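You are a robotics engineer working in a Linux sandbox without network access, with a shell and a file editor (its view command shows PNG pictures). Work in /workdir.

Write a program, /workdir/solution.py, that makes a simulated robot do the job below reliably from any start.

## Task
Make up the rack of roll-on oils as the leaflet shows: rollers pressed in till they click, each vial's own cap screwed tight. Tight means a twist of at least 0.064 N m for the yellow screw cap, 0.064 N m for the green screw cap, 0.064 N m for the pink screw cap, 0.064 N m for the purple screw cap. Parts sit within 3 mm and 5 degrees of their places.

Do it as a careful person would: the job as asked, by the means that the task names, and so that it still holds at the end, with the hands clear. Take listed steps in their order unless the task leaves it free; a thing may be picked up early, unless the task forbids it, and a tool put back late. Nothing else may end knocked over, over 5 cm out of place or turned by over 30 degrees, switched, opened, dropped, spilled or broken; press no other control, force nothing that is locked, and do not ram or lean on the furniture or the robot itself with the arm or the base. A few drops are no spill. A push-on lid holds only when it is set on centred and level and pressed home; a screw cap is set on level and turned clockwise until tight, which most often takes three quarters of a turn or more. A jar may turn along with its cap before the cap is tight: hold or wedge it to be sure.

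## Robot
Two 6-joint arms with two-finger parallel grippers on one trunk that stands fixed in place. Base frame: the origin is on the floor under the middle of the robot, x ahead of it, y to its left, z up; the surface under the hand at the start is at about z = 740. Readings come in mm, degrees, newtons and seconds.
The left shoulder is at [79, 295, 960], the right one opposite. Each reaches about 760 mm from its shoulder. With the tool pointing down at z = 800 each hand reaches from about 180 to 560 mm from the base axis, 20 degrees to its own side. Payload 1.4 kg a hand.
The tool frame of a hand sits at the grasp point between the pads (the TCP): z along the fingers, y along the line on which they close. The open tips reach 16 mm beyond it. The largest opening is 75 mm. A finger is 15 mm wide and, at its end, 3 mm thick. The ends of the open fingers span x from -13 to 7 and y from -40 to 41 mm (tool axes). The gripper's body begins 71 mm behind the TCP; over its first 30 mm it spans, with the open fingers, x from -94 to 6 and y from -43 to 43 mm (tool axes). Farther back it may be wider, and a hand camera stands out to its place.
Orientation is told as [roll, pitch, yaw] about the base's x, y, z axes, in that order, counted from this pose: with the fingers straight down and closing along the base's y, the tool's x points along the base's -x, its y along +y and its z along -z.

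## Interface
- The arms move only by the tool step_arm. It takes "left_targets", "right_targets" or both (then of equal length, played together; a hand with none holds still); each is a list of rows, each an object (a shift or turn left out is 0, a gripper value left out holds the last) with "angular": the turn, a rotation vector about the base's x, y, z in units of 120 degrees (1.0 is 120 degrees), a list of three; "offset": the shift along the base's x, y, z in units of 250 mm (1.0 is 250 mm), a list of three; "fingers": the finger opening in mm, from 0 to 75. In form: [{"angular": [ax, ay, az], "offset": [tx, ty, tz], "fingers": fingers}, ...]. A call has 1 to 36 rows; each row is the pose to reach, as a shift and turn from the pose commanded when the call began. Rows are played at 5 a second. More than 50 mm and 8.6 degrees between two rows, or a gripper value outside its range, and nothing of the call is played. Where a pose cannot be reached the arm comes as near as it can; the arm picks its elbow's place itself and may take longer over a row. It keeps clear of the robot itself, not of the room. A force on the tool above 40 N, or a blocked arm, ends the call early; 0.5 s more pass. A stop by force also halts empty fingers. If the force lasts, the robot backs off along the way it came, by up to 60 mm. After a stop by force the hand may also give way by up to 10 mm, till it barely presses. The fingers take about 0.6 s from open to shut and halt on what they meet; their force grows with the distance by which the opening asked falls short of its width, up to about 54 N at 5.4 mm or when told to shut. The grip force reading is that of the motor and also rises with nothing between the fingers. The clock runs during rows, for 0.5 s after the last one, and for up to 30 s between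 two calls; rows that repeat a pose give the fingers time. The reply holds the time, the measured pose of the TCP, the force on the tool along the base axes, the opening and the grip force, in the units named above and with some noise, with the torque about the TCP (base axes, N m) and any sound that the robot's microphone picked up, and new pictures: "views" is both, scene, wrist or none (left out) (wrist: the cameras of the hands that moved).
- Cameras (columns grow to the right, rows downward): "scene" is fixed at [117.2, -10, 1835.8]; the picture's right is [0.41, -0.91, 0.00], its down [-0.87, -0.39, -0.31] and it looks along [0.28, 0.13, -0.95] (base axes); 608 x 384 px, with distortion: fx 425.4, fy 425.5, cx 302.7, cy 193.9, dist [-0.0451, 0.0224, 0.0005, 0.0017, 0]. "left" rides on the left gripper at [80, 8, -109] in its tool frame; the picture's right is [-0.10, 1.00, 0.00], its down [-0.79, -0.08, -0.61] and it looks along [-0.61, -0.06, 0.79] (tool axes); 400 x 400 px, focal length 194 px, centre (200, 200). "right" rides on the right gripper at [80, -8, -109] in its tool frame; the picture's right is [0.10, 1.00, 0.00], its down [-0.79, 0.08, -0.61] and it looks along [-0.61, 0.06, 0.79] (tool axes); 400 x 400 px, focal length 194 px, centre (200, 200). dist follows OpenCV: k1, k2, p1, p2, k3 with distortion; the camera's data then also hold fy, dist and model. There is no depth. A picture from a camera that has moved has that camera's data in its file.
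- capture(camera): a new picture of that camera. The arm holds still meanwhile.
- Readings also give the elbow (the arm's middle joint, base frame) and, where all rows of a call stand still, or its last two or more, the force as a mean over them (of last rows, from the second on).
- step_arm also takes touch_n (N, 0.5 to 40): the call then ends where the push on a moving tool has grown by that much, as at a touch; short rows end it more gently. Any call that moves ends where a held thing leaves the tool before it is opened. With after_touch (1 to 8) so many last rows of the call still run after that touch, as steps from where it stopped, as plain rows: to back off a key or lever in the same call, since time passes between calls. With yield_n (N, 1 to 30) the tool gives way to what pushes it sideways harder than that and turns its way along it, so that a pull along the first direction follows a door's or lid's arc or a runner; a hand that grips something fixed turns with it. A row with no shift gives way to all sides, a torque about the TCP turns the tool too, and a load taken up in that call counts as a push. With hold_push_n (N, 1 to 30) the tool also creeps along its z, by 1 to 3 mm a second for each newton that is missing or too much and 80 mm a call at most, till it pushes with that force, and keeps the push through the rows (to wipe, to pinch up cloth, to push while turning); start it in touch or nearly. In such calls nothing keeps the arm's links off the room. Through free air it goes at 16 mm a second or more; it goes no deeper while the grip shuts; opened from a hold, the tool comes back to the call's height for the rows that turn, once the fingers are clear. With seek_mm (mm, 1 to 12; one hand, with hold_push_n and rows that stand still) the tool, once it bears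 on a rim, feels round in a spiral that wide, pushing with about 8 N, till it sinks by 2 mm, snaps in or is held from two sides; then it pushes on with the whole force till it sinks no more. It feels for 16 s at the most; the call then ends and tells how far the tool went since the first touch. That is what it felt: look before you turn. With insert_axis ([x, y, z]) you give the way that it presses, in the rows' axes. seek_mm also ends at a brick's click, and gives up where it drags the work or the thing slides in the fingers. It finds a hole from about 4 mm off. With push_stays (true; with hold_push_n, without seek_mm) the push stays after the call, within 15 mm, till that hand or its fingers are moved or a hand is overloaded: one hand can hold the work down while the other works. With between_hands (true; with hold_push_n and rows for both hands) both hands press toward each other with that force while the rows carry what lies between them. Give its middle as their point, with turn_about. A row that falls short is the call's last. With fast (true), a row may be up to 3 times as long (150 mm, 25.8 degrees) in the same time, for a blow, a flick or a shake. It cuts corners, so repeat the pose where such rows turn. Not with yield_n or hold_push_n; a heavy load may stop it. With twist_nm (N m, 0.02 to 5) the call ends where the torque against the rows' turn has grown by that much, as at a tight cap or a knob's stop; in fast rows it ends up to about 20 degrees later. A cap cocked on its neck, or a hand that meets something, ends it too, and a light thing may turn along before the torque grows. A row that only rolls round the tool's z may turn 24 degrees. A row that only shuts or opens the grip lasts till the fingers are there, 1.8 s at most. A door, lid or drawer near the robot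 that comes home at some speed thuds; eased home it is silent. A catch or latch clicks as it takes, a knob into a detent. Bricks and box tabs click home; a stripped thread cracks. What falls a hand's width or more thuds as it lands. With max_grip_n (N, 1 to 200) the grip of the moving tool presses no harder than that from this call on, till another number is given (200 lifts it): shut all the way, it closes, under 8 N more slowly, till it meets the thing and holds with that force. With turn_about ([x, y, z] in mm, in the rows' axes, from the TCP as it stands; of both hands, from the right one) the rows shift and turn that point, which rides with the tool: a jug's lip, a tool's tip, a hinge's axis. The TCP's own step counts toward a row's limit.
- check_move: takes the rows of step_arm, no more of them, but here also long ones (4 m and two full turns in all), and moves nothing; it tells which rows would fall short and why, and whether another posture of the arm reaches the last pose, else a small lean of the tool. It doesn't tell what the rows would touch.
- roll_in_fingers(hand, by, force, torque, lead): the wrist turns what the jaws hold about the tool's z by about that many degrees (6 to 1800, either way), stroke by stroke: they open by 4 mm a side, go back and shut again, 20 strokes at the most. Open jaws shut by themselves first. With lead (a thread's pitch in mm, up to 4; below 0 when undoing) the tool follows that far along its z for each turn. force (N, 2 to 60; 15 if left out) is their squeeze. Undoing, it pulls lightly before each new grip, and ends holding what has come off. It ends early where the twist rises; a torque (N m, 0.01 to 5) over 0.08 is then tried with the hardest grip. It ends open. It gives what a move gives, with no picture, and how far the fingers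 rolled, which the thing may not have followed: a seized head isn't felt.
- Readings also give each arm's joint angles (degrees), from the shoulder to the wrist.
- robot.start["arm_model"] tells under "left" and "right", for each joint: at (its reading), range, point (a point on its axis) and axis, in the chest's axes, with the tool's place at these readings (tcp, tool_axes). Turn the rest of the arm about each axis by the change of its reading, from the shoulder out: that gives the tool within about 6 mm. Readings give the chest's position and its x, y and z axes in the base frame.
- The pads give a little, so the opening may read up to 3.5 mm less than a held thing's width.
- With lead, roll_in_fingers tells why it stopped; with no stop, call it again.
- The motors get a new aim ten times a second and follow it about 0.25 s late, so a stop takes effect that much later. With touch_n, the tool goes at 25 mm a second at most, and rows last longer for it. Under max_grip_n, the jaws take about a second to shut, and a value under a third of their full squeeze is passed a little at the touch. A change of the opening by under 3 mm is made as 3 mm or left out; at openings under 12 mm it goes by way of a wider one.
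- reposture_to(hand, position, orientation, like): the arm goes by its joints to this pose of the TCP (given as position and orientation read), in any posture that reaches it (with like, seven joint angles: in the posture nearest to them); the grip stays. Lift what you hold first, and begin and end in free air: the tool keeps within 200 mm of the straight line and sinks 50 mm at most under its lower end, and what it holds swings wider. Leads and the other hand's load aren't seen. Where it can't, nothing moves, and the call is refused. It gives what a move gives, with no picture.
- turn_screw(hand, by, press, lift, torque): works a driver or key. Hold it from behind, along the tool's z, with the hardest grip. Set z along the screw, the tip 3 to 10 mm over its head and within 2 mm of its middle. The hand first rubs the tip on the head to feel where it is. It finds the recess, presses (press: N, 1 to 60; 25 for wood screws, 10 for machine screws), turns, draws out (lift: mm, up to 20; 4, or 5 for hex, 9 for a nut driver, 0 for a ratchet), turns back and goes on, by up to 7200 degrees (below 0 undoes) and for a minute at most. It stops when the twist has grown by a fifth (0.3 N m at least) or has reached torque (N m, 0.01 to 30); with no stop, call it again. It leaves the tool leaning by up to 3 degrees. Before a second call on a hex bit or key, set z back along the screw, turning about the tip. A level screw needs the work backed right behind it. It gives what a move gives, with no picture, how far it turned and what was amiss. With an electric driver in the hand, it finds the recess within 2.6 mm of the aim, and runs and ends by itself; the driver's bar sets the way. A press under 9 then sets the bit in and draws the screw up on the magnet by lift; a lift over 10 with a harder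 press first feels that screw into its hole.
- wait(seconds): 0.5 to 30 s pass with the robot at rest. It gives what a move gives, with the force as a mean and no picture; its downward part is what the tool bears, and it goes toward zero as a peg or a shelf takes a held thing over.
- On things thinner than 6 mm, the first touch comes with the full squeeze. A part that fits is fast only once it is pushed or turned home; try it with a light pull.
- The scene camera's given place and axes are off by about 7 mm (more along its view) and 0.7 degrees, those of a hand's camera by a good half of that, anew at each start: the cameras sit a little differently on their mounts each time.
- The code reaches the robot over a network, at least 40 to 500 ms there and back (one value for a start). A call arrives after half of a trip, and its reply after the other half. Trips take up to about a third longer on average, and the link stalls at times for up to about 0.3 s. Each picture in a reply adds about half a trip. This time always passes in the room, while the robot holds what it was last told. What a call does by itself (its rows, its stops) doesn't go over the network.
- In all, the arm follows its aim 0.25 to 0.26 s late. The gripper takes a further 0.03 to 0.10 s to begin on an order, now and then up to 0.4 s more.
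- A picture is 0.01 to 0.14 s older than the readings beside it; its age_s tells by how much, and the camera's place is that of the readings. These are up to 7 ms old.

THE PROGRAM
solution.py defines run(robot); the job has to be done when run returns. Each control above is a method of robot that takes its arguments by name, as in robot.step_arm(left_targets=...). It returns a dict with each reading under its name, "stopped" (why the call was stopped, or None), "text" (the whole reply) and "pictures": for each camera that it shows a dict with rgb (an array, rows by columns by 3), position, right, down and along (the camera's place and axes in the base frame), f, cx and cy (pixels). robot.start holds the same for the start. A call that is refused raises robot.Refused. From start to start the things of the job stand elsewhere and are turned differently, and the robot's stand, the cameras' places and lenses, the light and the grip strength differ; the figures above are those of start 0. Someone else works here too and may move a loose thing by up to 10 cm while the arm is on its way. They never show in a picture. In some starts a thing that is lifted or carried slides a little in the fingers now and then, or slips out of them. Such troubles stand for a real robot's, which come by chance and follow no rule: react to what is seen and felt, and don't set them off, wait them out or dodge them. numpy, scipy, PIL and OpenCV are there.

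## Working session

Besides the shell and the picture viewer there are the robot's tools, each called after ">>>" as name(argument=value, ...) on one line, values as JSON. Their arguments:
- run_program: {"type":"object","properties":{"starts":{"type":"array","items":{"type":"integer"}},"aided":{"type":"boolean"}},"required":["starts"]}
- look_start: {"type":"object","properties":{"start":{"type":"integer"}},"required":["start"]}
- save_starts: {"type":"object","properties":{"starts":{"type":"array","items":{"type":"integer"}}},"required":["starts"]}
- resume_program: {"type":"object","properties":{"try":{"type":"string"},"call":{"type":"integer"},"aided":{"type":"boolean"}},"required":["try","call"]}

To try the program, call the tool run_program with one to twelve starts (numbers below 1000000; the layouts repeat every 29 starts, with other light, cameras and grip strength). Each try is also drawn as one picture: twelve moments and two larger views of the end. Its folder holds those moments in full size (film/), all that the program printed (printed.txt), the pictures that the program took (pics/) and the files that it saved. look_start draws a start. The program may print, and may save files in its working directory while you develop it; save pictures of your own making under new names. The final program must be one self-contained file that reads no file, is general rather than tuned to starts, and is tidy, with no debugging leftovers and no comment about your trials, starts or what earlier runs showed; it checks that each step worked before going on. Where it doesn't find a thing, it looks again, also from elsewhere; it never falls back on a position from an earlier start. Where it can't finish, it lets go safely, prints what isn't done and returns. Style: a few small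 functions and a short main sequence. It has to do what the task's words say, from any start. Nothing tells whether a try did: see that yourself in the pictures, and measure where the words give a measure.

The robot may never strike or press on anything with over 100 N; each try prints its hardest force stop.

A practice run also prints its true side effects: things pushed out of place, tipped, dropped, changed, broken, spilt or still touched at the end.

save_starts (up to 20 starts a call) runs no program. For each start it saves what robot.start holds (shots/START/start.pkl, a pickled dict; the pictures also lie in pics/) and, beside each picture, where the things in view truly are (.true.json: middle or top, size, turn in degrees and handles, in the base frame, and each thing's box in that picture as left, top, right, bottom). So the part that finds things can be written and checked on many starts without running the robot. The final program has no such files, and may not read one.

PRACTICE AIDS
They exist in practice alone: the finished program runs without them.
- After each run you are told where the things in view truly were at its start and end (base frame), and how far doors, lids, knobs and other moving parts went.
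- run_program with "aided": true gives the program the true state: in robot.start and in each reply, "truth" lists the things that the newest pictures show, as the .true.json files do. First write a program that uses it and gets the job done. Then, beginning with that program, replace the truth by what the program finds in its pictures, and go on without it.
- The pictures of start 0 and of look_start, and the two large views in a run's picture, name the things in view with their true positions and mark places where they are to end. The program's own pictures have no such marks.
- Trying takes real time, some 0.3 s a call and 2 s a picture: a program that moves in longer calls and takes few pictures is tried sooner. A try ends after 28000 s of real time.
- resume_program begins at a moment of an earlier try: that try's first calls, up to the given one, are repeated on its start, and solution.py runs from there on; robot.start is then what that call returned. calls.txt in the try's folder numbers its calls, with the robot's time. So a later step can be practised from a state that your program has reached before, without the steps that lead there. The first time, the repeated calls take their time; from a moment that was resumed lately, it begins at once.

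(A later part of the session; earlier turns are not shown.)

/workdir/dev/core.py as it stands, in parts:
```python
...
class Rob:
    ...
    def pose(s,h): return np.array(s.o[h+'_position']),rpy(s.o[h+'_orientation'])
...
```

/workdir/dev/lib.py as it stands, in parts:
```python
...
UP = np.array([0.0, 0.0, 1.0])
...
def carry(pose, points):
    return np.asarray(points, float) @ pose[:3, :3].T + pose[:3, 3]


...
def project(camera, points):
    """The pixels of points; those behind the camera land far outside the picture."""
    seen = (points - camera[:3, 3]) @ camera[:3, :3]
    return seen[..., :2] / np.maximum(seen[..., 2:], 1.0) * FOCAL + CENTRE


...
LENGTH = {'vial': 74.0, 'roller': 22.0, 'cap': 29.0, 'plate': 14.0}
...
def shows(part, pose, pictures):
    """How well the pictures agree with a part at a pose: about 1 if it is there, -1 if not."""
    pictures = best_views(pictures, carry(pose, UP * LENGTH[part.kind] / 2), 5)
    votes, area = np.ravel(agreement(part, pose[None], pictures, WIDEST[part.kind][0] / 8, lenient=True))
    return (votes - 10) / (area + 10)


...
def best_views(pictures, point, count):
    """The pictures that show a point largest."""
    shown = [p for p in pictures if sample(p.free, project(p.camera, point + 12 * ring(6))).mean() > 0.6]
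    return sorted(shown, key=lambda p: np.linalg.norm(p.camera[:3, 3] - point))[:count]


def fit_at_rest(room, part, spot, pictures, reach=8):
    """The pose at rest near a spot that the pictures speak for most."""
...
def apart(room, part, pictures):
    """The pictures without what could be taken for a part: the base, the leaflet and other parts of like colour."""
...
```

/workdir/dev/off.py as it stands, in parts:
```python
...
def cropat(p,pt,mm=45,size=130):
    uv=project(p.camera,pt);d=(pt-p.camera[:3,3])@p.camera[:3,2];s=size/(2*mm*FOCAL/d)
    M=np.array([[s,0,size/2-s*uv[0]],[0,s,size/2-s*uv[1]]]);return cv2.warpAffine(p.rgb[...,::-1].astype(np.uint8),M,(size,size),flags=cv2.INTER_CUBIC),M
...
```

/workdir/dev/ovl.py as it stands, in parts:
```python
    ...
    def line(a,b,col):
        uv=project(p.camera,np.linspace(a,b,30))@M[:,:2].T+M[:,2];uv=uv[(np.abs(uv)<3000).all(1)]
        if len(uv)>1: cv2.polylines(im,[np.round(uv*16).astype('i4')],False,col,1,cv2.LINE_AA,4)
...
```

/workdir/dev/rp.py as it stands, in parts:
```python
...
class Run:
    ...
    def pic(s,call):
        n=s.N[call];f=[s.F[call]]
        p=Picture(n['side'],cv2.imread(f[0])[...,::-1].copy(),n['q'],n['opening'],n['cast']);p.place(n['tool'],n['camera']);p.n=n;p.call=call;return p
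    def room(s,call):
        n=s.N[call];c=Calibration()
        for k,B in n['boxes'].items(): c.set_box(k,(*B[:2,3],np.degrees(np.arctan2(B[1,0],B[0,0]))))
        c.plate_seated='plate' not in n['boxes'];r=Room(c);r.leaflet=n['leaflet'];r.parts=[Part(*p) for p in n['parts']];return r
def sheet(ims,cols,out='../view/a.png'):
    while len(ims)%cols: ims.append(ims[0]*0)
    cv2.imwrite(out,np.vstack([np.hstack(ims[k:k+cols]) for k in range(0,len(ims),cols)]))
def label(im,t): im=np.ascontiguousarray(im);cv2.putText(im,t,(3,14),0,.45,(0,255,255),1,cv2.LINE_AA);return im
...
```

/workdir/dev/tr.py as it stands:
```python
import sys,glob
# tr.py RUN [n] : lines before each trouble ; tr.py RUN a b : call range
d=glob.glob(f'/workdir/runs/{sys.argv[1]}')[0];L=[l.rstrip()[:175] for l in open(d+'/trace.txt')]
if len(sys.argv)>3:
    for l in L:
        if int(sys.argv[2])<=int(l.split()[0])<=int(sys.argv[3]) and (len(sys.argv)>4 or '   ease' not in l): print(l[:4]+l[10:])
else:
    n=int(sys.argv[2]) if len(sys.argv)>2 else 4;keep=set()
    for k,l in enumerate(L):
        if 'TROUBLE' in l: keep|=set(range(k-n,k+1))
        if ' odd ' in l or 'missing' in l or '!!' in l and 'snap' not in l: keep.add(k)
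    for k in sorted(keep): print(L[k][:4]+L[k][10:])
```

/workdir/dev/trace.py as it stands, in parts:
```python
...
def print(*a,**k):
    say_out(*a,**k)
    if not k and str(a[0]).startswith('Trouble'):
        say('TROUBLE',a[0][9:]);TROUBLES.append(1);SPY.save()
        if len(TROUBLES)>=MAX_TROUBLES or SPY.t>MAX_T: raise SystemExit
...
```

```bash
cd /workdir/dev; python3 tr.py 024_start1 250 700 | grep -v "look base\|stroke\|press\|AIM\|load\|rack" | cut -c1-130
```

```text
 251   locate yellow cap [320.   2. 753.] T90 | true T90 err [-2.  -0.7  0. ] q 1.44
 251 plan yellow cap right lean -90 cost 0  -> [ 430. -190.  762.] T90
 254   locate yellow cap [321.   2. 753.] T90 | true T90 err [-1.6 -1.3  0. ] q 0.90
 256   locate yellow cap [321.   1. 753.] T90 | true T90 err [-1.4 -2.3  0. ] q 1.18
 261   pick opening 25.5 true-est in tool [-0.  -2.3 -1.1] T90/90 sight [-0.6 -6. ]
 263   release yellow cap [ 430.  -191.   761.3]
 265 plan yellow cap left lean -35 cost 1  -> [320. 240. 740.] T0
 268   locate yellow cap [ 419. -180.  762.] T90 | true T90 err [-1.7 -0.8  0. ] q 1.51
 268 plan yellow cap right lean 90 cost 0  -> [330. -10. 753.] T90
 271   locate yellow cap [ 419. -181.  762.] T90 | true T90 err [-1.7 -1.   0. ] q 1.30
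 273   locate yellow cap [ 419. -181.  762.] T90 | true T90 err [-1.1 -1.8  0. ] q 1.42
 278   pick opening 25.5 true-est in tool [-0.8  2.2 -1.2] T90/90 sight [-0.2 -0.8]
 280   release yellow cap [331.  -10.3 752.7]
 282 plan yellow cap left lean -40 cost 1  -> [320. 240. 740.] T0
 285   locate yellow cap [321.  -2. 753.] T90 | true T89 err [-0.8 -1.2  0. ] q 1.43
 285 plan yellow cap right lean -90 cost 0  -> [ 430. -190.  762.] T90
 288   locate yellow cap [321.  -2. 753.] T90 | true T89 err [-1.  -1.2  0. ] q 0.88
 290   locate yellow cap [321.  -3. 753.] T90 | true T89 err [-1.4 -1.8  0. ] q 1.21
 290 plan yellow cap left lean -40 cost 1  -> [320. 240. 740.] T0
 293   locate yellow cap [321.  -2. 753.] T90 | true T89 err [-1.6 -0.8  0. ] q 1.41
 295   locate yellow cap [321.  -1. 753.] T90 | true T89 err [-1.6  0.2  0. ] q 1.01
 295 plan yellow cap right lean -90 cost 0  -> [ 430. -190.  762.] T90
 298   locate yellow cap [321.  -2. 753.] T90 | true T89 err [-1.2 -1.   0. ] q 1.00
 298 plan yellow cap left lean -40 cost 1  -> [320. 240. 740.] T0
 301   locate yellow cap [321.  -2. 753.] T90 | true T89 err [-1.2 -1.2  0. ] q 1.43
 301 TROUBLE it stays unclear how the yellow cap lies.
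 337 SURVEY {'block': [560.0, -198.0, 90.0], 'board': [505.0, 30.0, -90.0], 'base': [446.0, 32.0, 270.0]}
 337 plan yellow cap left lean -40 cost 1  -> [320. 240. 740.] T0
 340   locate yellow cap [320.  -1. 753.] T90 | true T89 err [-1.7  0.   0. ] q 1.43
 340 plan yellow cap right lean -90 cost 0  -> [ 430. -190.  762.] T90
 343   locate yellow cap [321.  -2. 753.] T90 | true T89 err [-1.3 -0.6  0. ] q 0.96
 345   locate yellow cap [321.  -3. 753.] T90 | true T89 err [-1.3 -2.2  0. ] q 1.12
 345 plan yellow cap left lean -40 cost 1  -> [320. 240. 740.] T0
 348   locate yellow cap [320.  -2. 753.] T90 | true T89 err [-1.9 -0.8  0. ] q 1.38
 350   locate yellow cap [321.  -1. 753.] T90 | true T89 err [-1.5  0.   0. ] q 0.99
 350 plan yellow cap right lean -90 cost 0  -> [ 430. -190.  762.] T90
 353   locate yellow cap [320.  -2. 753.] T90 | true T89 err [-1.7 -0.4  0. ] q 0.95
 355   locate yellow cap [321.  -3. 753.] T90 | true T89 err [-1.5 -2.   0. ] q 1.18
 355 plan yellow cap left lean -40 cost 1  -> [320. 240. 740.] T0
 358   locate yellow cap [321.  -2. 753.] T90 | true T89 err [-0.9 -1.2  0. ] q 1.41
 358 TROUBLE it stays unclear how the yellow cap lies.
 386 SURVEY {'block': [560.0, -198.0, 90.0], 'board': [505.0, 30.0, -90.0], 'base': [446.0, 31.0, 270.0]}
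 386 plan yellow cap left lean -45 cost 1  -> [320. 240. 740.] T0
 389   locate yellow cap [321.  -3. 753.] T90 | true T89 err [-1.3 -1.4  0. ] q 1.39
 389 plan yellow cap left lean 90 cost 0  -> [330.  10. 753.] T90
 391   locate yellow cap [321.  -3. 753.] T90 | true T89 err [-1.5 -1.4  0. ] q 1.16
 393   locate yellow cap [321.  -2. 753.] T90 | true T89 err [-1.3 -1.2  0. ] q 1.24
 398   pick opening 25.5 true-est in tool [ 1.2  2.9 -0.6] T90/90 sight [  0.8 -30. ]
 400   release yellow cap [330.6  10.3 752.6]
 402 plan yellow cap left lean 50 cost 1  -> [320.   0. 740.] T0
 404   locate yellow cap [322.   1. 753.] T90 | true T90 err [-2.7  0.9  0. ] q 1.12
 406   locate yellow cap [323.   0. 753.] T90 | true T90 err [-2.5  0.5  0. ] q 1.04
 411   pick opening 25.1 true-est in tool [ 3.5 -0.5  1.7] T90/90 sight [2.2 0. ]
 413   release yellow cap [321.6  -1.7 741.4]
 415 plan yellow cap left lean 10 cost 0  -> goal
 417   locate yellow cap [320.  -1. 754.] T180 q 1.28
 417 plan yellow cap right lean 140 cost 1  -> [310. -10. 753.] T90
 420   locate yellow cap [319.  -1. 754.] T180 q 0.81
 422   locate yellow cap [319.  -1. 754.] T180 q 0.72
 427   pick opening 25.5 true-est in tool [ 0.6 -3.4 -0.4] T179/180 sight [ 3.6 12. ]
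 429   release yellow cap [309.9 -10.7 752.6]
 431 plan yellow cap left lean -90 cost 0  -> [330. -10. 753.] T90
 434   locate yellow cap [319.   1. 753.] T90 | true T90 err [-2.  -0.8  0. ] q 1.18
 434 plan yellow cap left lean 50 cost 1  -> [320.   0. 740.] T0
 436   locate yellow cap [319.   1. 753.] T90 | true T90 err [-2.6 -0.4  0. ] q 0.99
 438   locate yellow cap [318.   1. 753.] T90 | true T90 err [-3.4 -0.4  0. ] q 1.11
 443   pick opening 25.5 true-est in tool [2.4 0.9 1.2] T90/90 sight [1.6 0. ]
 445   release yellow cap [321.8  -1.8 741. ]
 447 plan yellow cap left lean 10 cost 0  -> goal
 449   locate yellow cap [320.  -0. 754.] T180 | true T180 err [-1.8 -0.9 -0.5] q 1.24
 449 plan yellow cap right lean 140 cost 1  -> [310. -10. 753.] T90
 452   locate yellow cap [320.  -0. 754.] T180 | true T180 err [-2.  -0.9 -0.5] q 0.86
 454   locate yellow cap [320.  -1. 754.] T180 | true T180 err [-2.2 -1.3 -0.5] q 0.48
 459   pick opening 25.5 true-est in tool [ 0.5 -1.9  0.6] T180/180 sight [ 1.4 -1.5]
 461   release yellow cap [309.9  -8.6 753.4]
 463 plan yellow cap left lean -90 cost 0  -> [330. -10. 753.] T90
 466   locate yellow cap [319.   2. 753.] T90 | true T89 err [-2.4 -1.5  0. ] q 1.20
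 466 plan yellow cap left lean 50 cost 1  -> [320.   0. 740.] T0
 468   locate yellow cap [318.   3. 753.] T90 | true T89 err [-2.8 -0.9  0. ] q 0.99
 470   locate yellow cap [317.   3. 753.] T90 | true T89 err [-3.8 -0.5  0. ] q 1.03
 475   pick opening 25.5 true-est in tool [2.6 0.7 1.5] T89/90 sight [0.2 0. ]
 477   release yellow cap [321.1  -1.9 739.6]
 479 plan yellow cap left lean 10 cost 0  -> goal
 481   locate yellow cap [320.   0. 754.] T180 q 1.27
 481 plan yellow cap right lean 140 cost 1  -> [310. -10. 753.] T90
 484   locate yellow cap [320.   0. 754.] T180 q 0.62
 486   locate yellow cap [320.  -0. 754.] T180 q 0.61
 491   pick opening 25.1 true-est in tool [ 0.9 -2.6  0.2] T180/180 sight [-1.  -2.2]
 493   release yellow cap [308.7 -10.  751.6]
 495 TROUBLE the yellow cap does not stand up.
 524 SURVEY {'block': [560.0, -198.0, 90.0], 'board': [505.0, 30.0, -90.0], 'base': [446.0, 31.0, 270.0]}
 524 plan yellow cap right lean 80 cost 1  -> [330. -10. 753.] T90
 526   locate yellow cap [316.   3. 753.] T90 | true T89 err [-3.3 -0.8  0. ] q 1.13
 528   locate yellow cap [316.   3. 753.] T90 | true T89 err [-3.3 -1.   0. ] q 1.20
 533   pick opening 25.5 true-est in tool [-2.   0.1 -1.2] T90/90 sight [ 0.2 -3.8]
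 535   release yellow cap [330.2  -9.7 752.7]
 537 plan yellow cap left lean -45 cost 1  -> [320. 240. 740.] T0
 540   locate yellow cap [323.   3. 753.] T90 | true T89 err [-1.2 -0.8  0. ] q 1.39
 540 plan yellow cap right lean -90 cost 0  -> [ 430. -190.  762.] T90
 543   locate yellow cap [323.   3. 753.] T90 | true T89 err [-1.2 -1.   0. ] q 0.98
 545   locate yellow cap [323.   2. 753.] T90 | true T89 err [-1.4 -1.6  0. ] q 1.18
 545 plan yellow cap left lean -45 cost 1  -> [320. 240. 740.] T0
 548   locate yellow cap [323.   3. 753.] T90 | true T89 err [-1.2 -0.8  0. ] q 1.39
 548 plan yellow cap right lean -90 cost 0  -> [ 430. -190.  762.] T90
 551   locate yellow cap [323.   3. 753.] T90 | true T89 err [-1.2 -0.8  0. ] q 0.97
 553   locate yellow cap [323.   2. 753.] T90 | true T89 err [-1.4 -1.6  0. ] q 1.18
 553 plan yellow cap left lean -45 cost 1  -> [320. 240. 740.] T0
 556   locate yellow cap [323.   2. 753.] T90 | true T89 err [-1.2 -1.4  0. ] q 1.41
 556 TROUBLE it stays unclear how the yellow cap lies.
 582 SURVEY {'block': [560.0, -198.0, 90.0], 'board': [505.0, 30.0, -90.0], 'base': [446.0, 31.0, 270.0]}
 582 plan yellow cap right lean 55 cost 1  -> [320.   0. 740.] T0
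 584   locate yellow cap [325.   1. 754.] T180 | true T89 err [ 1.3 -2.4  1.5] q 1.06
 584 plan yellow cap left lean 140 cost 1  -> [ 410. -170.  762.] T90
 587   locate yellow cap [323.   2. 753.] T90 | true T89 err [-1.5 -2.2  0. ] q 1.01
 587 plan yellow cap right lean 55 cost 1  -> [320.   0. 740.] T0
 590   locate yellow cap [323.   1. 753.] T90 | true T89 err [-1.5 -2.4  0. ] q 0.94
 590 plan yellow cap right lean -90 cost 1  -> [ 434. -180.  762.] T90
 592   locate yellow cap [323.   1. 753.] T90 | true T89 err [-1.5 -2.4  0. ] q 1.13
 592 plan yellow cap right lean 55 cost 1  -> [320.   0. 740.] T0
 594   locate yellow cap [322.   1. 753.] T90 | true T89 err [-1.7 -2.4  0. ] q 0.97
 596   locate yellow cap [322.   1. 753.] T90 | true T89 err [-2.1 -2.6  0. ] q 0.87
 601   pick opening 25.8 true-est in tool [-0.1 -2.  -0.7] T89/90 sight [1.  2.2]
 603   release yellow cap [319.7   1.2 739.5]
 605 plan yellow cap left lean 10 cost 0  -> goal
 608   locate yellow cap [319.   1. 754.] T0 | true T0 err [-1.6 -0.8  0.5] q 1.26
 610   locate yellow cap [319.   1. 754.] T0 | true T0 err [-1.6 -0.6  0.5] q 1.30
 615   pick opening 25.5 true-est in tool [-0.9  1.3  0.4] T0/0 sight [  6.8 -34.5]
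 621   release yellow cap [445.4 117.4 822.7]
 624   seated yellow cap [447. 116. 837.] T0 | true T0 err [-1.9 -2.8  0. ] q 1.20 z -3.0
 665   seated yellow cap [447. 116. 837.] T0 | true T0 err [-0.9 -2.3  4. ] q 0.43 z -8.0
 665 STEP screw_cap green
 665 plan green cap right lean -45 cost 1  -> [ 320. -100.  740.] T0
 668   locate green cap [ 348. -157.  753.] T90 | true T89 err [-1.  -1.5  0. ] q 1.29
 668 plan green cap right lean 90 cost 0  -> [310. -90. 753.] T90
 670   locate green cap [ 348. -157.  753.] T90 | true T89 err [-1.  -1.5  0. ] q 1.10
 672   locate green cap [ 348. -157.  753.] T90 | true T89 err [-1.  -1.3  0. ] q 1.13
 677   pick opening 25.8 true-est in tool [-1.7  1.4 -0.5] T89/90 sight [  0.  -28.5]
 679   release green cap [309.5 -89.2 752.5]
 681 plan green cap right lean 50 cost 1  -> [320.   0. 740.] T0
 683   locate green cap [ 320. -103.  753.] T90 | true T89 err [-1.6 -4.6  0. ] q 1.11
 683 plan green cap left lean -40 cost 1  -> [320.   0. 740.] T0
 686   locate green cap [ 319. -100.  753.] T90 | true T89 err [-2.4 -1.4  0. ] q 1.09
 686 plan green cap right lean 50 cost 1  -> [320.   0. 740.] T0
 689   locate green cap [ 319. -100.  753.] T90 | true T89 err [-2.4 -1.4  0. ] q 1.03
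 691   locate green cap [ 320. -102.  753.] T90 | true T89 err [-1.4 -3.4  0. ] q 1.13
 693   pick opening 38.8
 693 TROUBLE the fingers met something on their way to the green cap.
```

```bash
cd /workdir/dev; cat > /tmp/a.py <<'E'
import sys;sys.path.insert(0,'/workdir/dev')
from rp import *
for run,c in (('024_start7',246),('024_start27',330),('024_start3',248),('024_start24',136),('024_start7',320)):
    R=Run(run);p=R.pic(c);room=R.room(c);line=[l for l in open(R.dir+'/trace.txt') if int(l.split()[0])==c and 'locate' in l][0]
    at=np.array(line.split('[')[1].split(']')[0].split(),float);part=min([q for q in room.parts if q.pose is not None],key=lambda q:np.linalg.norm(q.middle-at))
    Q=apart(room,part,[p]);pose=fit_at_rest(room,part,part.middle,Q)
    print(run,c,part.middle,carry(pose,UP*LENGTH[part.kind]/2),pose[2,2].round(2),shows(part,pose,Q),shows(part,part.pose,Q),len(best_views(Q,np.r_[at[:2],765],5)),len(best_views(Q,at,5)),project(p.camera,at))
E
python3 /tmp/a.py
```

```text
024_start7 246 [693.8 128.2 748.4] [685.8 120.2 760. ] 1.0 -0.5126901961715528 1.0422703251922123 0 1 [188.88  59.85]
024_start27 330 [698.2 -40.8 751. ] [690.2 -48.8 751. ] 1.0 -0.29528490052119744 0.6964255251912574 0 1 [207.06  44.73]
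024_start3 248 [671.2  -9.6 749.2] [663.2 -17.6 751. ] 1.0 -0.46094664818202846 0.8576231010897742 0 1 [185.91  58.34]
024_start24 136 [719.1 265.8 773.1] [711.1 257.8 777. ] 1.0 -1.0 0.6946465794456426 0 1 [183.57   6.86]
024_start7 320 [685.8 132.4 757.4] [677.8 124.4 760. ] 1.0 -0.6299381547945622 -1.0 0 1 [195.06 118.16]
```

```bash
cd /workdir/dev; cat > cv2_.py <<'E'
from rp import *
# crops of locate pictures with the fitted pose after the locate (next note's parts)
ims=[];S=150
for a in sys.argv[1:]:
    if '_' in a: R=Run(a);continue
    c=int(a);p=R.pic(c);nxt=min(k for k in R.N if k>c and 'parts' in R.N[k]);room=R.room(nxt);line=[l for l in open(R.dir+'/trace.txt') if int(l.split()[0])==c and 'locate' in l][0]
    at=np.array(line.split('[')[1].split(']')[0].split(),float);part=min([q for q in R.room(c).parts if q.pose is not None],key=lambda q:np.linalg.norm(q.middle-at))
    im,M=cropat(p,at,28,S);im=np.clip(im*1.5,0,255).astype('u1');q=min([q for q in room.parts if q.pose is not None],key=lambda q:np.linalg.norm(q.middle-at))
    if np.linalg.norm(q.middle-at)<2: cv2.circle(im,tuple((project(p.camera,q.pose[:3,3])@M[:,:2].T+M[:,2]).round().astype(int)),3,(0,0,255),-1)
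    ims.append(label(im,f'{R.dir.split("start")[1]}:{c}'))
sheet(ims,10)
E
python3 cv2_.py 024_start1 251 254 256 268 271 273 285 288 290 293 295 298 404 406 417 420 422 434 436 438 540 543 545 584 587 590 592 594 668 670 672 683 686 689 691 024_start3 659 661
```

```text
Traceback (most recent call last):
  File "/workdir/dev/cv2_.py", line 6, in <module>
    c=int(a);p=R.pic(c);nxt=min(k for k in R.N if k>c and 'parts' in R.N[k]);room=R.room(nxt);line=[l for l in open(R.dir+'/trace.txt') if int(l.split()[0])==c and 'locate' in l][0]
                            ~~~^^^^^^^^^^^^^^^^^^^^^^^^^^^^^^^^^^^^^^^^^^^^^
ValueError: min() iterable argument is empty
```

View /workdir/view/a.png

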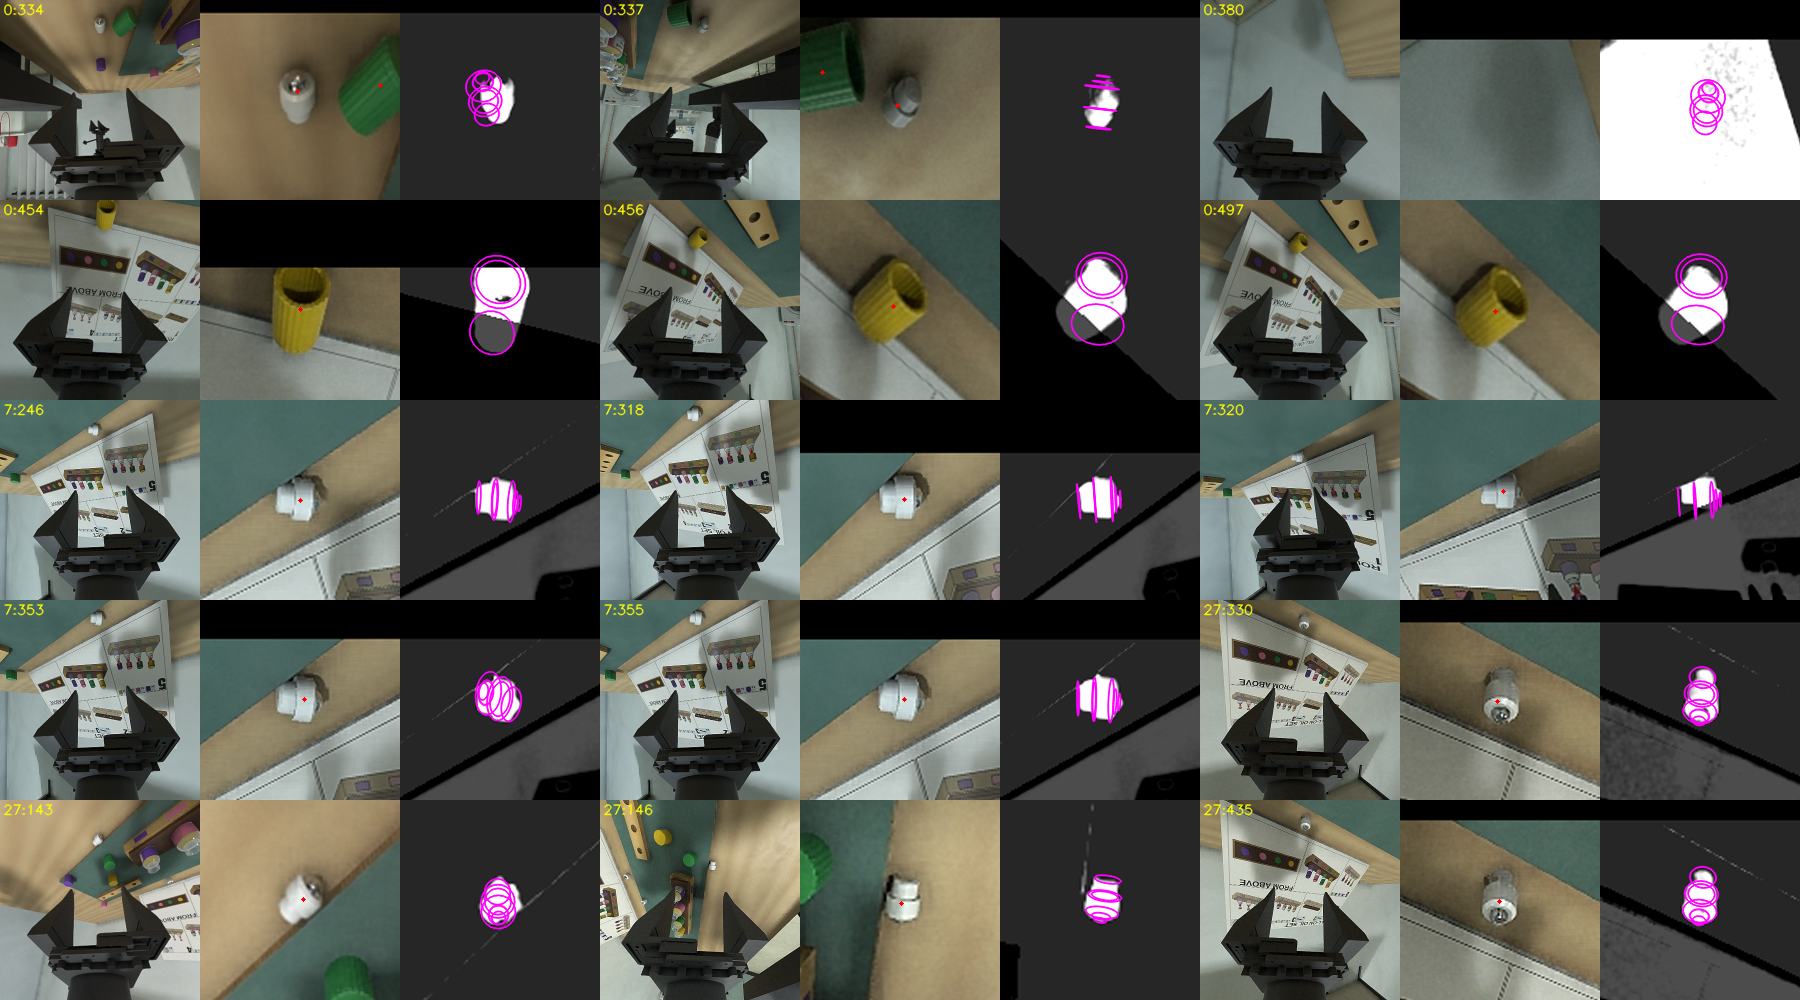

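```bash
cd /workdir; ls dev dev/src; wc -l dev/src/*.py
```

```text
dev:
__pycache__
build.py
core.py
cv.py
cv2_.py
devhooks.py
errm.py
errm2.py
exp1.py
exp10.py
exp2.py
exp3.py
exp4.py
exp5.py
exp6.py
exp7.py
exp7b.py
exp8.py
exp9.py
exp9b.py
exp9c.py
fitpose.py
found.pkl
found0.pkl
found1.pkl
kin0.py
lg.py
lib.py
mech.py
mont.py
off.py
ov.py
ovl.py
poses.pkl
rp.py
sets.pkl
src
stretch.pkl
sub.py
summ.py
survey.pkl
survey_old.pkl
t1.py
t10.py
t11.py
t12.py
t13.py
t14.py
t15.py
t16.py
t17.py
t18.py
t19.py
t2.py
t20.py
t21.py
t22.py
t23.py
t24.py
t25.py
t26.py
t27.py
t28.py
t29.py
t3.py
t30.py
t31.py
t32.py
t33.py
t34.py
t35.py
t36.py
t37.py
t38.py
t39.py
t4.py
t40.py
t41.py
t42.py
t43.py
t44.py
t45.py
t5.py
t6.py
t7.py
t8.py
t9.py
tr.py
trace.py

dev/src:
10_basics.py
20_arm_model.py
30_picture.py
40_calibration.py
50_arm.py
60_room.py
65_parts.py
68_plan.py
70_job.py
80_steps.py
   88 dev/src/10_basics.py
   79 dev/src/20_arm_model.py
  124 dev/src/30_picture.py
  327 dev/src/40_calibration.py
  132 dev/src/50_arm.py
  125 dev/src/60_room.py
  204 dev/src/65_parts.py
  161 dev/src/68_plan.py
  306 dev/src/70_job.py
  159 dev/src/80_steps.py
 1705 total
```

```bash
cd /workdir/dev/src; cat 10_basics.py 20_arm_model.py 30_picture.py
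```

```text
"""Makes up the rack of roll-on oils. Units: mm, degrees, newtons. Poses are 4 x 4 matrices in the base frame."""
from contextlib import suppress
from copy import copy
from dataclasses import dataclass, replace
from functools import cache
from itertools import permutations

import cv2
import numpy as np

LEFT, RIGHT = 1, -1
HAND = {LEFT: 'left', RIGHT: 'right'}
COLOURS = ('yellow', 'green', 'pink', 'purple')
TABLE_Z, BOARD_Z = 740.0, 749.0
UP = np.array([0.0, 0.0, 1.0])

# Half length, half width, foot and top of the boxes. Their frames lie at z = 0, with x along the box.
BOXES = {'board': (340, 120, TABLE_Z, BOARD_Z), 'base': (119, 28, BOARD_Z, 777),
         'plate': (113, 23, BOARD_Z, 763), 'block': (88, 16, BOARD_Z, 762)}
SLOT_X = dict(zip(COLOURS, (-84.0, -28.0, 28.0, 84.0)))
FLOOR_Z, LEDGE_Z, RACK_TOP, BLOCK_FLOOR_Z, DOT_RADIUS = 755.0, 771.0, 785.0, 754.0, 11.0


class Trouble(Exception):
    """A step did not work out."""


# ---------------------------------------------------------------- geometry

def unit(v):
    v = np.asarray(v, float)
    return v / (np.linalg.norm(v, axis=-1, keepdims=True) + 1e-12)


def turn(x=0.0, y=0.0, z=0.0):
    """The pose that turns by a rotation vector."""
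    pose = np.eye(4)
    pose[:3, :3] = cv2.Rodrigues(np.radians([x, y, z], dtype=float))[0]
    return pose


def shift(x=0.0, y=0.0, z=0.0):
    pose = np.eye(4)
    pose[:3, 3] = x, y, z
    return pose


def inverse(pose):
    return np.linalg.inv(pose)


def carry(pose, points):
    return np.asarray(points, float) @ pose[:3, :3].T + pose[:3, 3]


def turn_between(start, end):
    """The rotation vector that takes one pose's axes to the other's."""
    return np.degrees(cv2.Rodrigues(end[:3, :3] @ start[:3, :3].T)[0].ravel())


def blend(start, end, share):
    pose = turn(*share * turn_between(start, end)) @ start
    pose[:3, 3] = start[:3, 3] + share * (end[:3, 3] - start[:3, 3])
    return pose


def about(point, pose):
    """A turn about a point instead of the origin."""
    return shift(*point) @ pose @ shift(*-np.asarray(point, float))


def ring(count):
    angle = np.linspace(0, 2 * np.pi, count, endpoint=False)
    return np.c_[np.cos(angle), np.sin(angle), np.zeros(count)]


def ramp(value, zero, one):
    return np.clip((value - zero) / (one - zero), 0, 1)


FINGERS_DOWN = turn(y=180)


def tool_pose(position, heading, lean=0.0):
    """The tool at a position, its fingers leaning from straight down toward the heading."""
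    return shift(*position) @ turn(z=heading) @ turn(y=-lean) @ FINGERS_DOWN


# ---------------------------------------------------------------- arm and gripper

JOINT_LOW = np.array([-148.0, -88, 18, -88, 2, -118])
JOINT_HIGH = np.array([173.0, 118, 175, 88, 178, 118])
LINKS = ((20, 0, 0), (0, 0, 264), (245, 0, 60), (0, 0, -74), (0, 0, 0), (-44, 0, -166.3))
WRIST_TO_TCP = np.array([44.0, 0, 166.3])

# A finger's thickness and the x of its back edge, by the distance from its tip. Its front face is flat.
TIP_Z, FINGER_FRONT = 14.5, 7.0
FINGER_DEPTH = (0, 4, 10, 16, 22, 30, 40, 55, 68, 82)
FINGER_THICK = (2, 2.7, 3.75, 4.8, 5.8, 7.6, 11, 17, 21, 24)
FINGER_BACK = (-8, -11.6, -17, -21, -24.7, -29.6, -36, -50, -70, -94)

FOCAL, CENTRE, PIXELS = 194.1, 199.5, 400


def shoulder(side):
    return np.array([60.0, 300.0 * side, 960.0])


def forward(side, q):
    """The tool's pose at joint angles q, with each joint's point and axis."""
    axes = ((0, 0, -side), (0, 1, 0), (0, 1, 0), (0, 1, 0), (side, 0, 0), (0, 0, side))
    pose, joints = shift(*shoulder(side)), []
    for axis, angle, link in zip(np.array(axes, float), q - np.array([0, 0, 90, 90, 90, 0]), LINKS):
        joints.append((pose[:3, 3], pose[:3, :3] @ axis))
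        pose = pose @ turn(*axis * angle) @ shift(*link)
    return pose @ FINGERS_DOWN, np.array(joints)


def backward(side, poses):
    """The joint angles of one or many poses; not a number where the arm is too short."""
    axes = poses[..., :3, :3]
    wrist = poses[..., :3, 3] - axes @ WRIST_TO_TCP - shoulder(side)
    swing = np.arctan2(wrist[..., 1], wrist[..., 0])
    cos, sin = np.cos(swing)[..., None], np.sin(swing)[..., None]
    flipped = axes * [-1, 1, -1]
    outward = cos * flipped[..., 0, :] + sin * flipped[..., 1, :]
    across = cos * flipped[..., 1, :] - sin * flipped[..., 0, :]
    pitch = np.arctan2(outward[..., 2], flipped[..., 2, 2])
    x = np.hypot(wrist[..., 0], wrist[..., 1]) - 20 + 74 * np.sin(pitch)
    z = wrist[..., 2] + 74 * np.cos(pitch)
    upper, fore = 264.0, np.hypot(245, 60)
    with np.errstate(invalid='ignore'):
        bend = np.arccos((x * x + z * z - upper ** 2 - fore ** 2) / (2 * upper * fore))
    lift = np.arctan2(x, z) - np.arctan2(fore * np.sin(bend), upper + fore * np.cos(bend))
    elbow = bend + np.arctan2(60, 245)
    return np.degrees(np.stack([-side * swing, lift, elbow, pitch - lift - elbow + np.pi,
                                np.pi / 2 - side * np.arcsin(np.clip(across[..., 2], -1, 1)),
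                                side * np.arctan2(across[..., 0], across[..., 1])], -1))


def weight_levers(side, q):
    """The lever of the hand's weight about each joint, in units of 100 mm."""
    tool, joints = forward(side, q)
    return (np.cross(carry(tool, (-44, 0, -106)) - joints[:, 0], -UP) * joints[:, 1]).sum(1) / 100


def camera_mount(side):
    """The hand camera in the tool's frame, by design: x to the picture's right, y down it, z along the view."""
    along = unit([-0.609, -0.0597 * side, 0.791])
    right = unit(np.cross([-0.787, -0.077 * side, -0.612], along))
    mount = shift(80, 8 * side, -109.5)
    mount[:3, :3] = np.c_[right, np.cross(along, right), along]
    return mount


def finger_corners(opening, depths=FINGER_DEPTH):
    """The corners of both fingers' cross sections: finger, section, corner, xyz."""
    thick, back = np.interp(depths, FINGER_DEPTH, FINGER_THICK), np.interp(depths, FINGER_DEPTH, FINGER_BACK)
    one = np.array([[(x, opening / 2 + y, TIP_Z - d) for x, y in ((FINGER_FRONT, 0), (FINGER_FRONT, t), (b, t), (b, 0))]
                    for d, t, b in zip(depths, thick, back)])
    return np.array([one, one * [1, -1, 1]])


def box_corners(xs, ys, zs):
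    return np.array([(x, y, z) for x in xs for y in ys for z in zs], float)


# ---------------------------------------------------------------- pictures

BOARD_CHROMA, GRIPPER_CHROMA = (-0.25, -0.13), (-0.045, -0.07)


def project(camera, points):
    """The pixels of points; those behind the camera land far outside the picture."""
    seen = (points - camera[:3, 3]) @ camera[:3, :3]
    return seen[..., :2] / np.maximum(seen[..., 2:], 1.0) * FOCAL + CENTRE


def on_level(camera, pixels, z):
    """Where the rays of pixels meet the height z."""
    pixels = np.asarray(pixels, float)
    rays = np.concatenate([(pixels - CENTRE) / FOCAL, np.ones_like(pixels[..., :1])], -1) @ camera[:3, :3].T
    return camera[:3, 3] + rays * (z - camera[2, 3]) / np.minimum(rays[..., 2:], -1e-3)


def sample(image, pixels, outside=0.0):
    """An image's values at pixels, between the grid points too."""
    flat = pixels.reshape(-1, 2).astype(np.float32)
    rows = np.resize(flat, (len(flat) // 1024 + 1, 1024, 2))
    values = cv2.remap(image, rows, None, cv2.INTER_LINEAR, borderValue=(outside,) * 4)
    return values.reshape(-1, *image.shape[2:])[:len(flat)].reshape(*pixels.shape[:-1], *image.shape[2:])


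def paint(mask, pixels):
    """Fills the convex hull of pixels."""
    hull = cv2.convexHull(np.round(np.clip(pixels.reshape(-1, 2), -2000, 2000) * 8).astype(np.int32))
    cv2.fillConvexPoly(mask, hull, 1, shift=3)


def grow(mask, by):
    return cv2.dilate(mask.astype(np.uint8), cv2.getStructuringElement(cv2.MORPH_ELLIPSE, (2 * by + 1,) * 2))


class Picture:
    """A hand camera's picture with its colour layers, each from 0 to 1."""

    def __init__(self, side, rgb, q, opening, cast):
        self.side, self.q, self.opening = side, q, opening
        self.rgb = rgb
        self.levers = weight_levers(side, q)
        self.camera = self.tool = self.free = None
        self.cast = colour_cast(rgb, cast)
        red, blue, self.light = chroma(rgb, self.cast)
        warmth, tint = red + 0.45 * blue, np.hypot(red + 0.03, blue + 0.08)
        self.layers = {
            'board': ramp(red, -0.02, -0.14) * ramp(red, -0.6, -0.45) * ramp(blue, -0.5, -0.35) * ramp(blue, 0.17, 0.07),
            'wood': ramp(red, 0.02, 0.1) * ramp(blue, -0.14, -0.24) * ramp(warmth, 0.16, 0.1) * ramp(warmth, -0.25, -0.1),
            'plate': ramp(warmth, 0.07, 0.13) * ramp(warmth, 0.36, 0.28) * ramp(blue, -0.08, -0.16),
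            'white': ramp(tint, 0.14, 0.05) * ramp(self.light, 3.8, 4.2),
            'oil': ramp(warmth, -0.04, -0.09) * ramp(blue, -0.18, -0.28) * ramp(red, -0.2, -0.1) * ramp(blue, -1.0, -0.75),
            'pale': ramp(red, -0.17, -0.08) * ramp(red, 0.15, 0.08) * ramp(blue, -0.07, -0.13) * ramp(self.light, 3.6, 4.0),
            'glare': ramp(self.light, 5.35, 5.5),
            'yellow': ramp(blue, -0.6, -0.95) * ramp(warmth, -0.08, -0.2) * ramp(red, -0.15, 0.0),
            'green': ramp(red + blue, -0.55, -0.9) * ramp(red, -0.05, -0.25),
            'pink': ramp(red + blue, 0.1, 0.38) * ramp(red - blue, 0.0, 0.15),
            'purple': ramp(blue, 0.02, 0.3) * ramp(blue - red, -0.1, 0.05),
            'dark': ramp(self.light, 4.5, 3.9) * ramp(tint, 0.3, 0.2)}
        self.layers['band'] = np.maximum.reduce([0.8 * self.layers['white'], *(self.layers[colour] for colour in COLOURS)])

    def place(self, tool, camera, margin=2):
        """Takes note of where the picture was taken and of which pixels the gripper leaves free."""
        self.tool, self.camera = tool, camera
        hidden = np.zeros((PIXELS, PIXELS), np.uint8)
        for finger in project(camera, carry(tool, finger_corners(self.opening))):
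            for section in range(len(finger) - 1):
                paint(hidden, finger[section:section + 2])
        paint(hidden, project(camera, carry(tool, box_corners((-94, 9), (-52, 52), (-64, -135)))))
        self.free = 1 - grow(hidden, margin).astype(np.float32)

    def without(self, bodies):
        """The same picture, with the outlines of bodies hidden too."""
        hidden, same = np.zeros((PIXELS, PIXELS), np.uint8), copy(self)
        for points in bodies:
            paint(hidden, project(self.camera, points))
        same.free = self.free * (1 - grow(hidden, 1))
        return same


def chroma(rgb, cast):
    """The logarithms of red over green, of blue over green and of the brightness, with the camera's cast taken out."""
    logs = np.log(cv2.GaussianBlur(rgb.astype(np.float32), (0, 0), 0.7) * np.exp([-cast[0], 0, -cast[1]], dtype=np.float32) + 6)
    return logs[..., 0] - logs[..., 1], logs[..., 2] - logs[..., 1], logs.mean(2)


def colour_cast(rgb, last):
    """The camera's colour cast: roughly from the grey gripper, then from the board if enough of it shows."""
    gripper = rgb[310:395, 160:240].mean((0, 1)) + 0.1
    cast = rough = np.log(gripper[::2] / gripper[1]) - GRIPPER_CHROMA
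    for radius in (0.11, 0.08, 0.06, 0.06):
        red, blue, light = chroma(rgb[:260:2, ::2], cast)
        off = np.dstack([red, blue])[light > 3.5] - BOARD_CHROMA
        near = off[np.linalg.norm(off, axis=1) < radius]
        if len(near) < 800:
            return rough if last is None else last
        cast = cast + near.mean(0)
    return cast


def exact_edges(picture, pixels, normals):
    """Where, near pixels, the colour is half way from one side's to the other's; and how much the sides differ."""
    steps = np.arange(-2.75, 2.8, 0.25)
    colours = sample(picture.rgb.astype(np.float32), pixels[:, None] + steps[:, None] * normals[:, None])
    first, last = colours[:, :3].mean(1, keepdims=True), colours[:, -3:].mean(1, keepdims=True)
    contrast = ((last - first) ** 2).sum(2)
    share = np.clip(((colours - first) * (last - first)).sum(2) / (contrast + 1), -0.2, 1.2)
    offset = np.clip(2.875 - 0.25 * share.sum(1), -1.5, 1.5)
    return pixels + offset[:, None] * normals, np.sqrt(contrast[:, 0])


def find_edges(picture, layer, pixels, normals, span):
    """Looks along normals for where a layer rises. Gives the edges' pixels and which of them are sound."""
    steps = np.arange(-span - 3, span + 3.1, 0.5)
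    sums = np.cumsum(sample(layer, pixels[:, None] + steps[:, None] * normals[:, None]), 1)
    rise = (sums[:, 12:] - sums[:, 6:-6] - sums[:, 6:-6] + sums[:, :-12]) / 6
    offsets = steps[6:-6] + 0.25
    best = np.argmax(rise - 0.25 * np.abs(offsets) / span, 1)
    edges, contrast = exact_edges(picture, pixels + offsets[best, None] * normals, normals)
    inside = ((edges > 3) & (edges < PIXELS - 4)).all(1)
    return edges, (rise[np.arange(len(best)), best] > 0.45) & (contrast > 15) & inside
```

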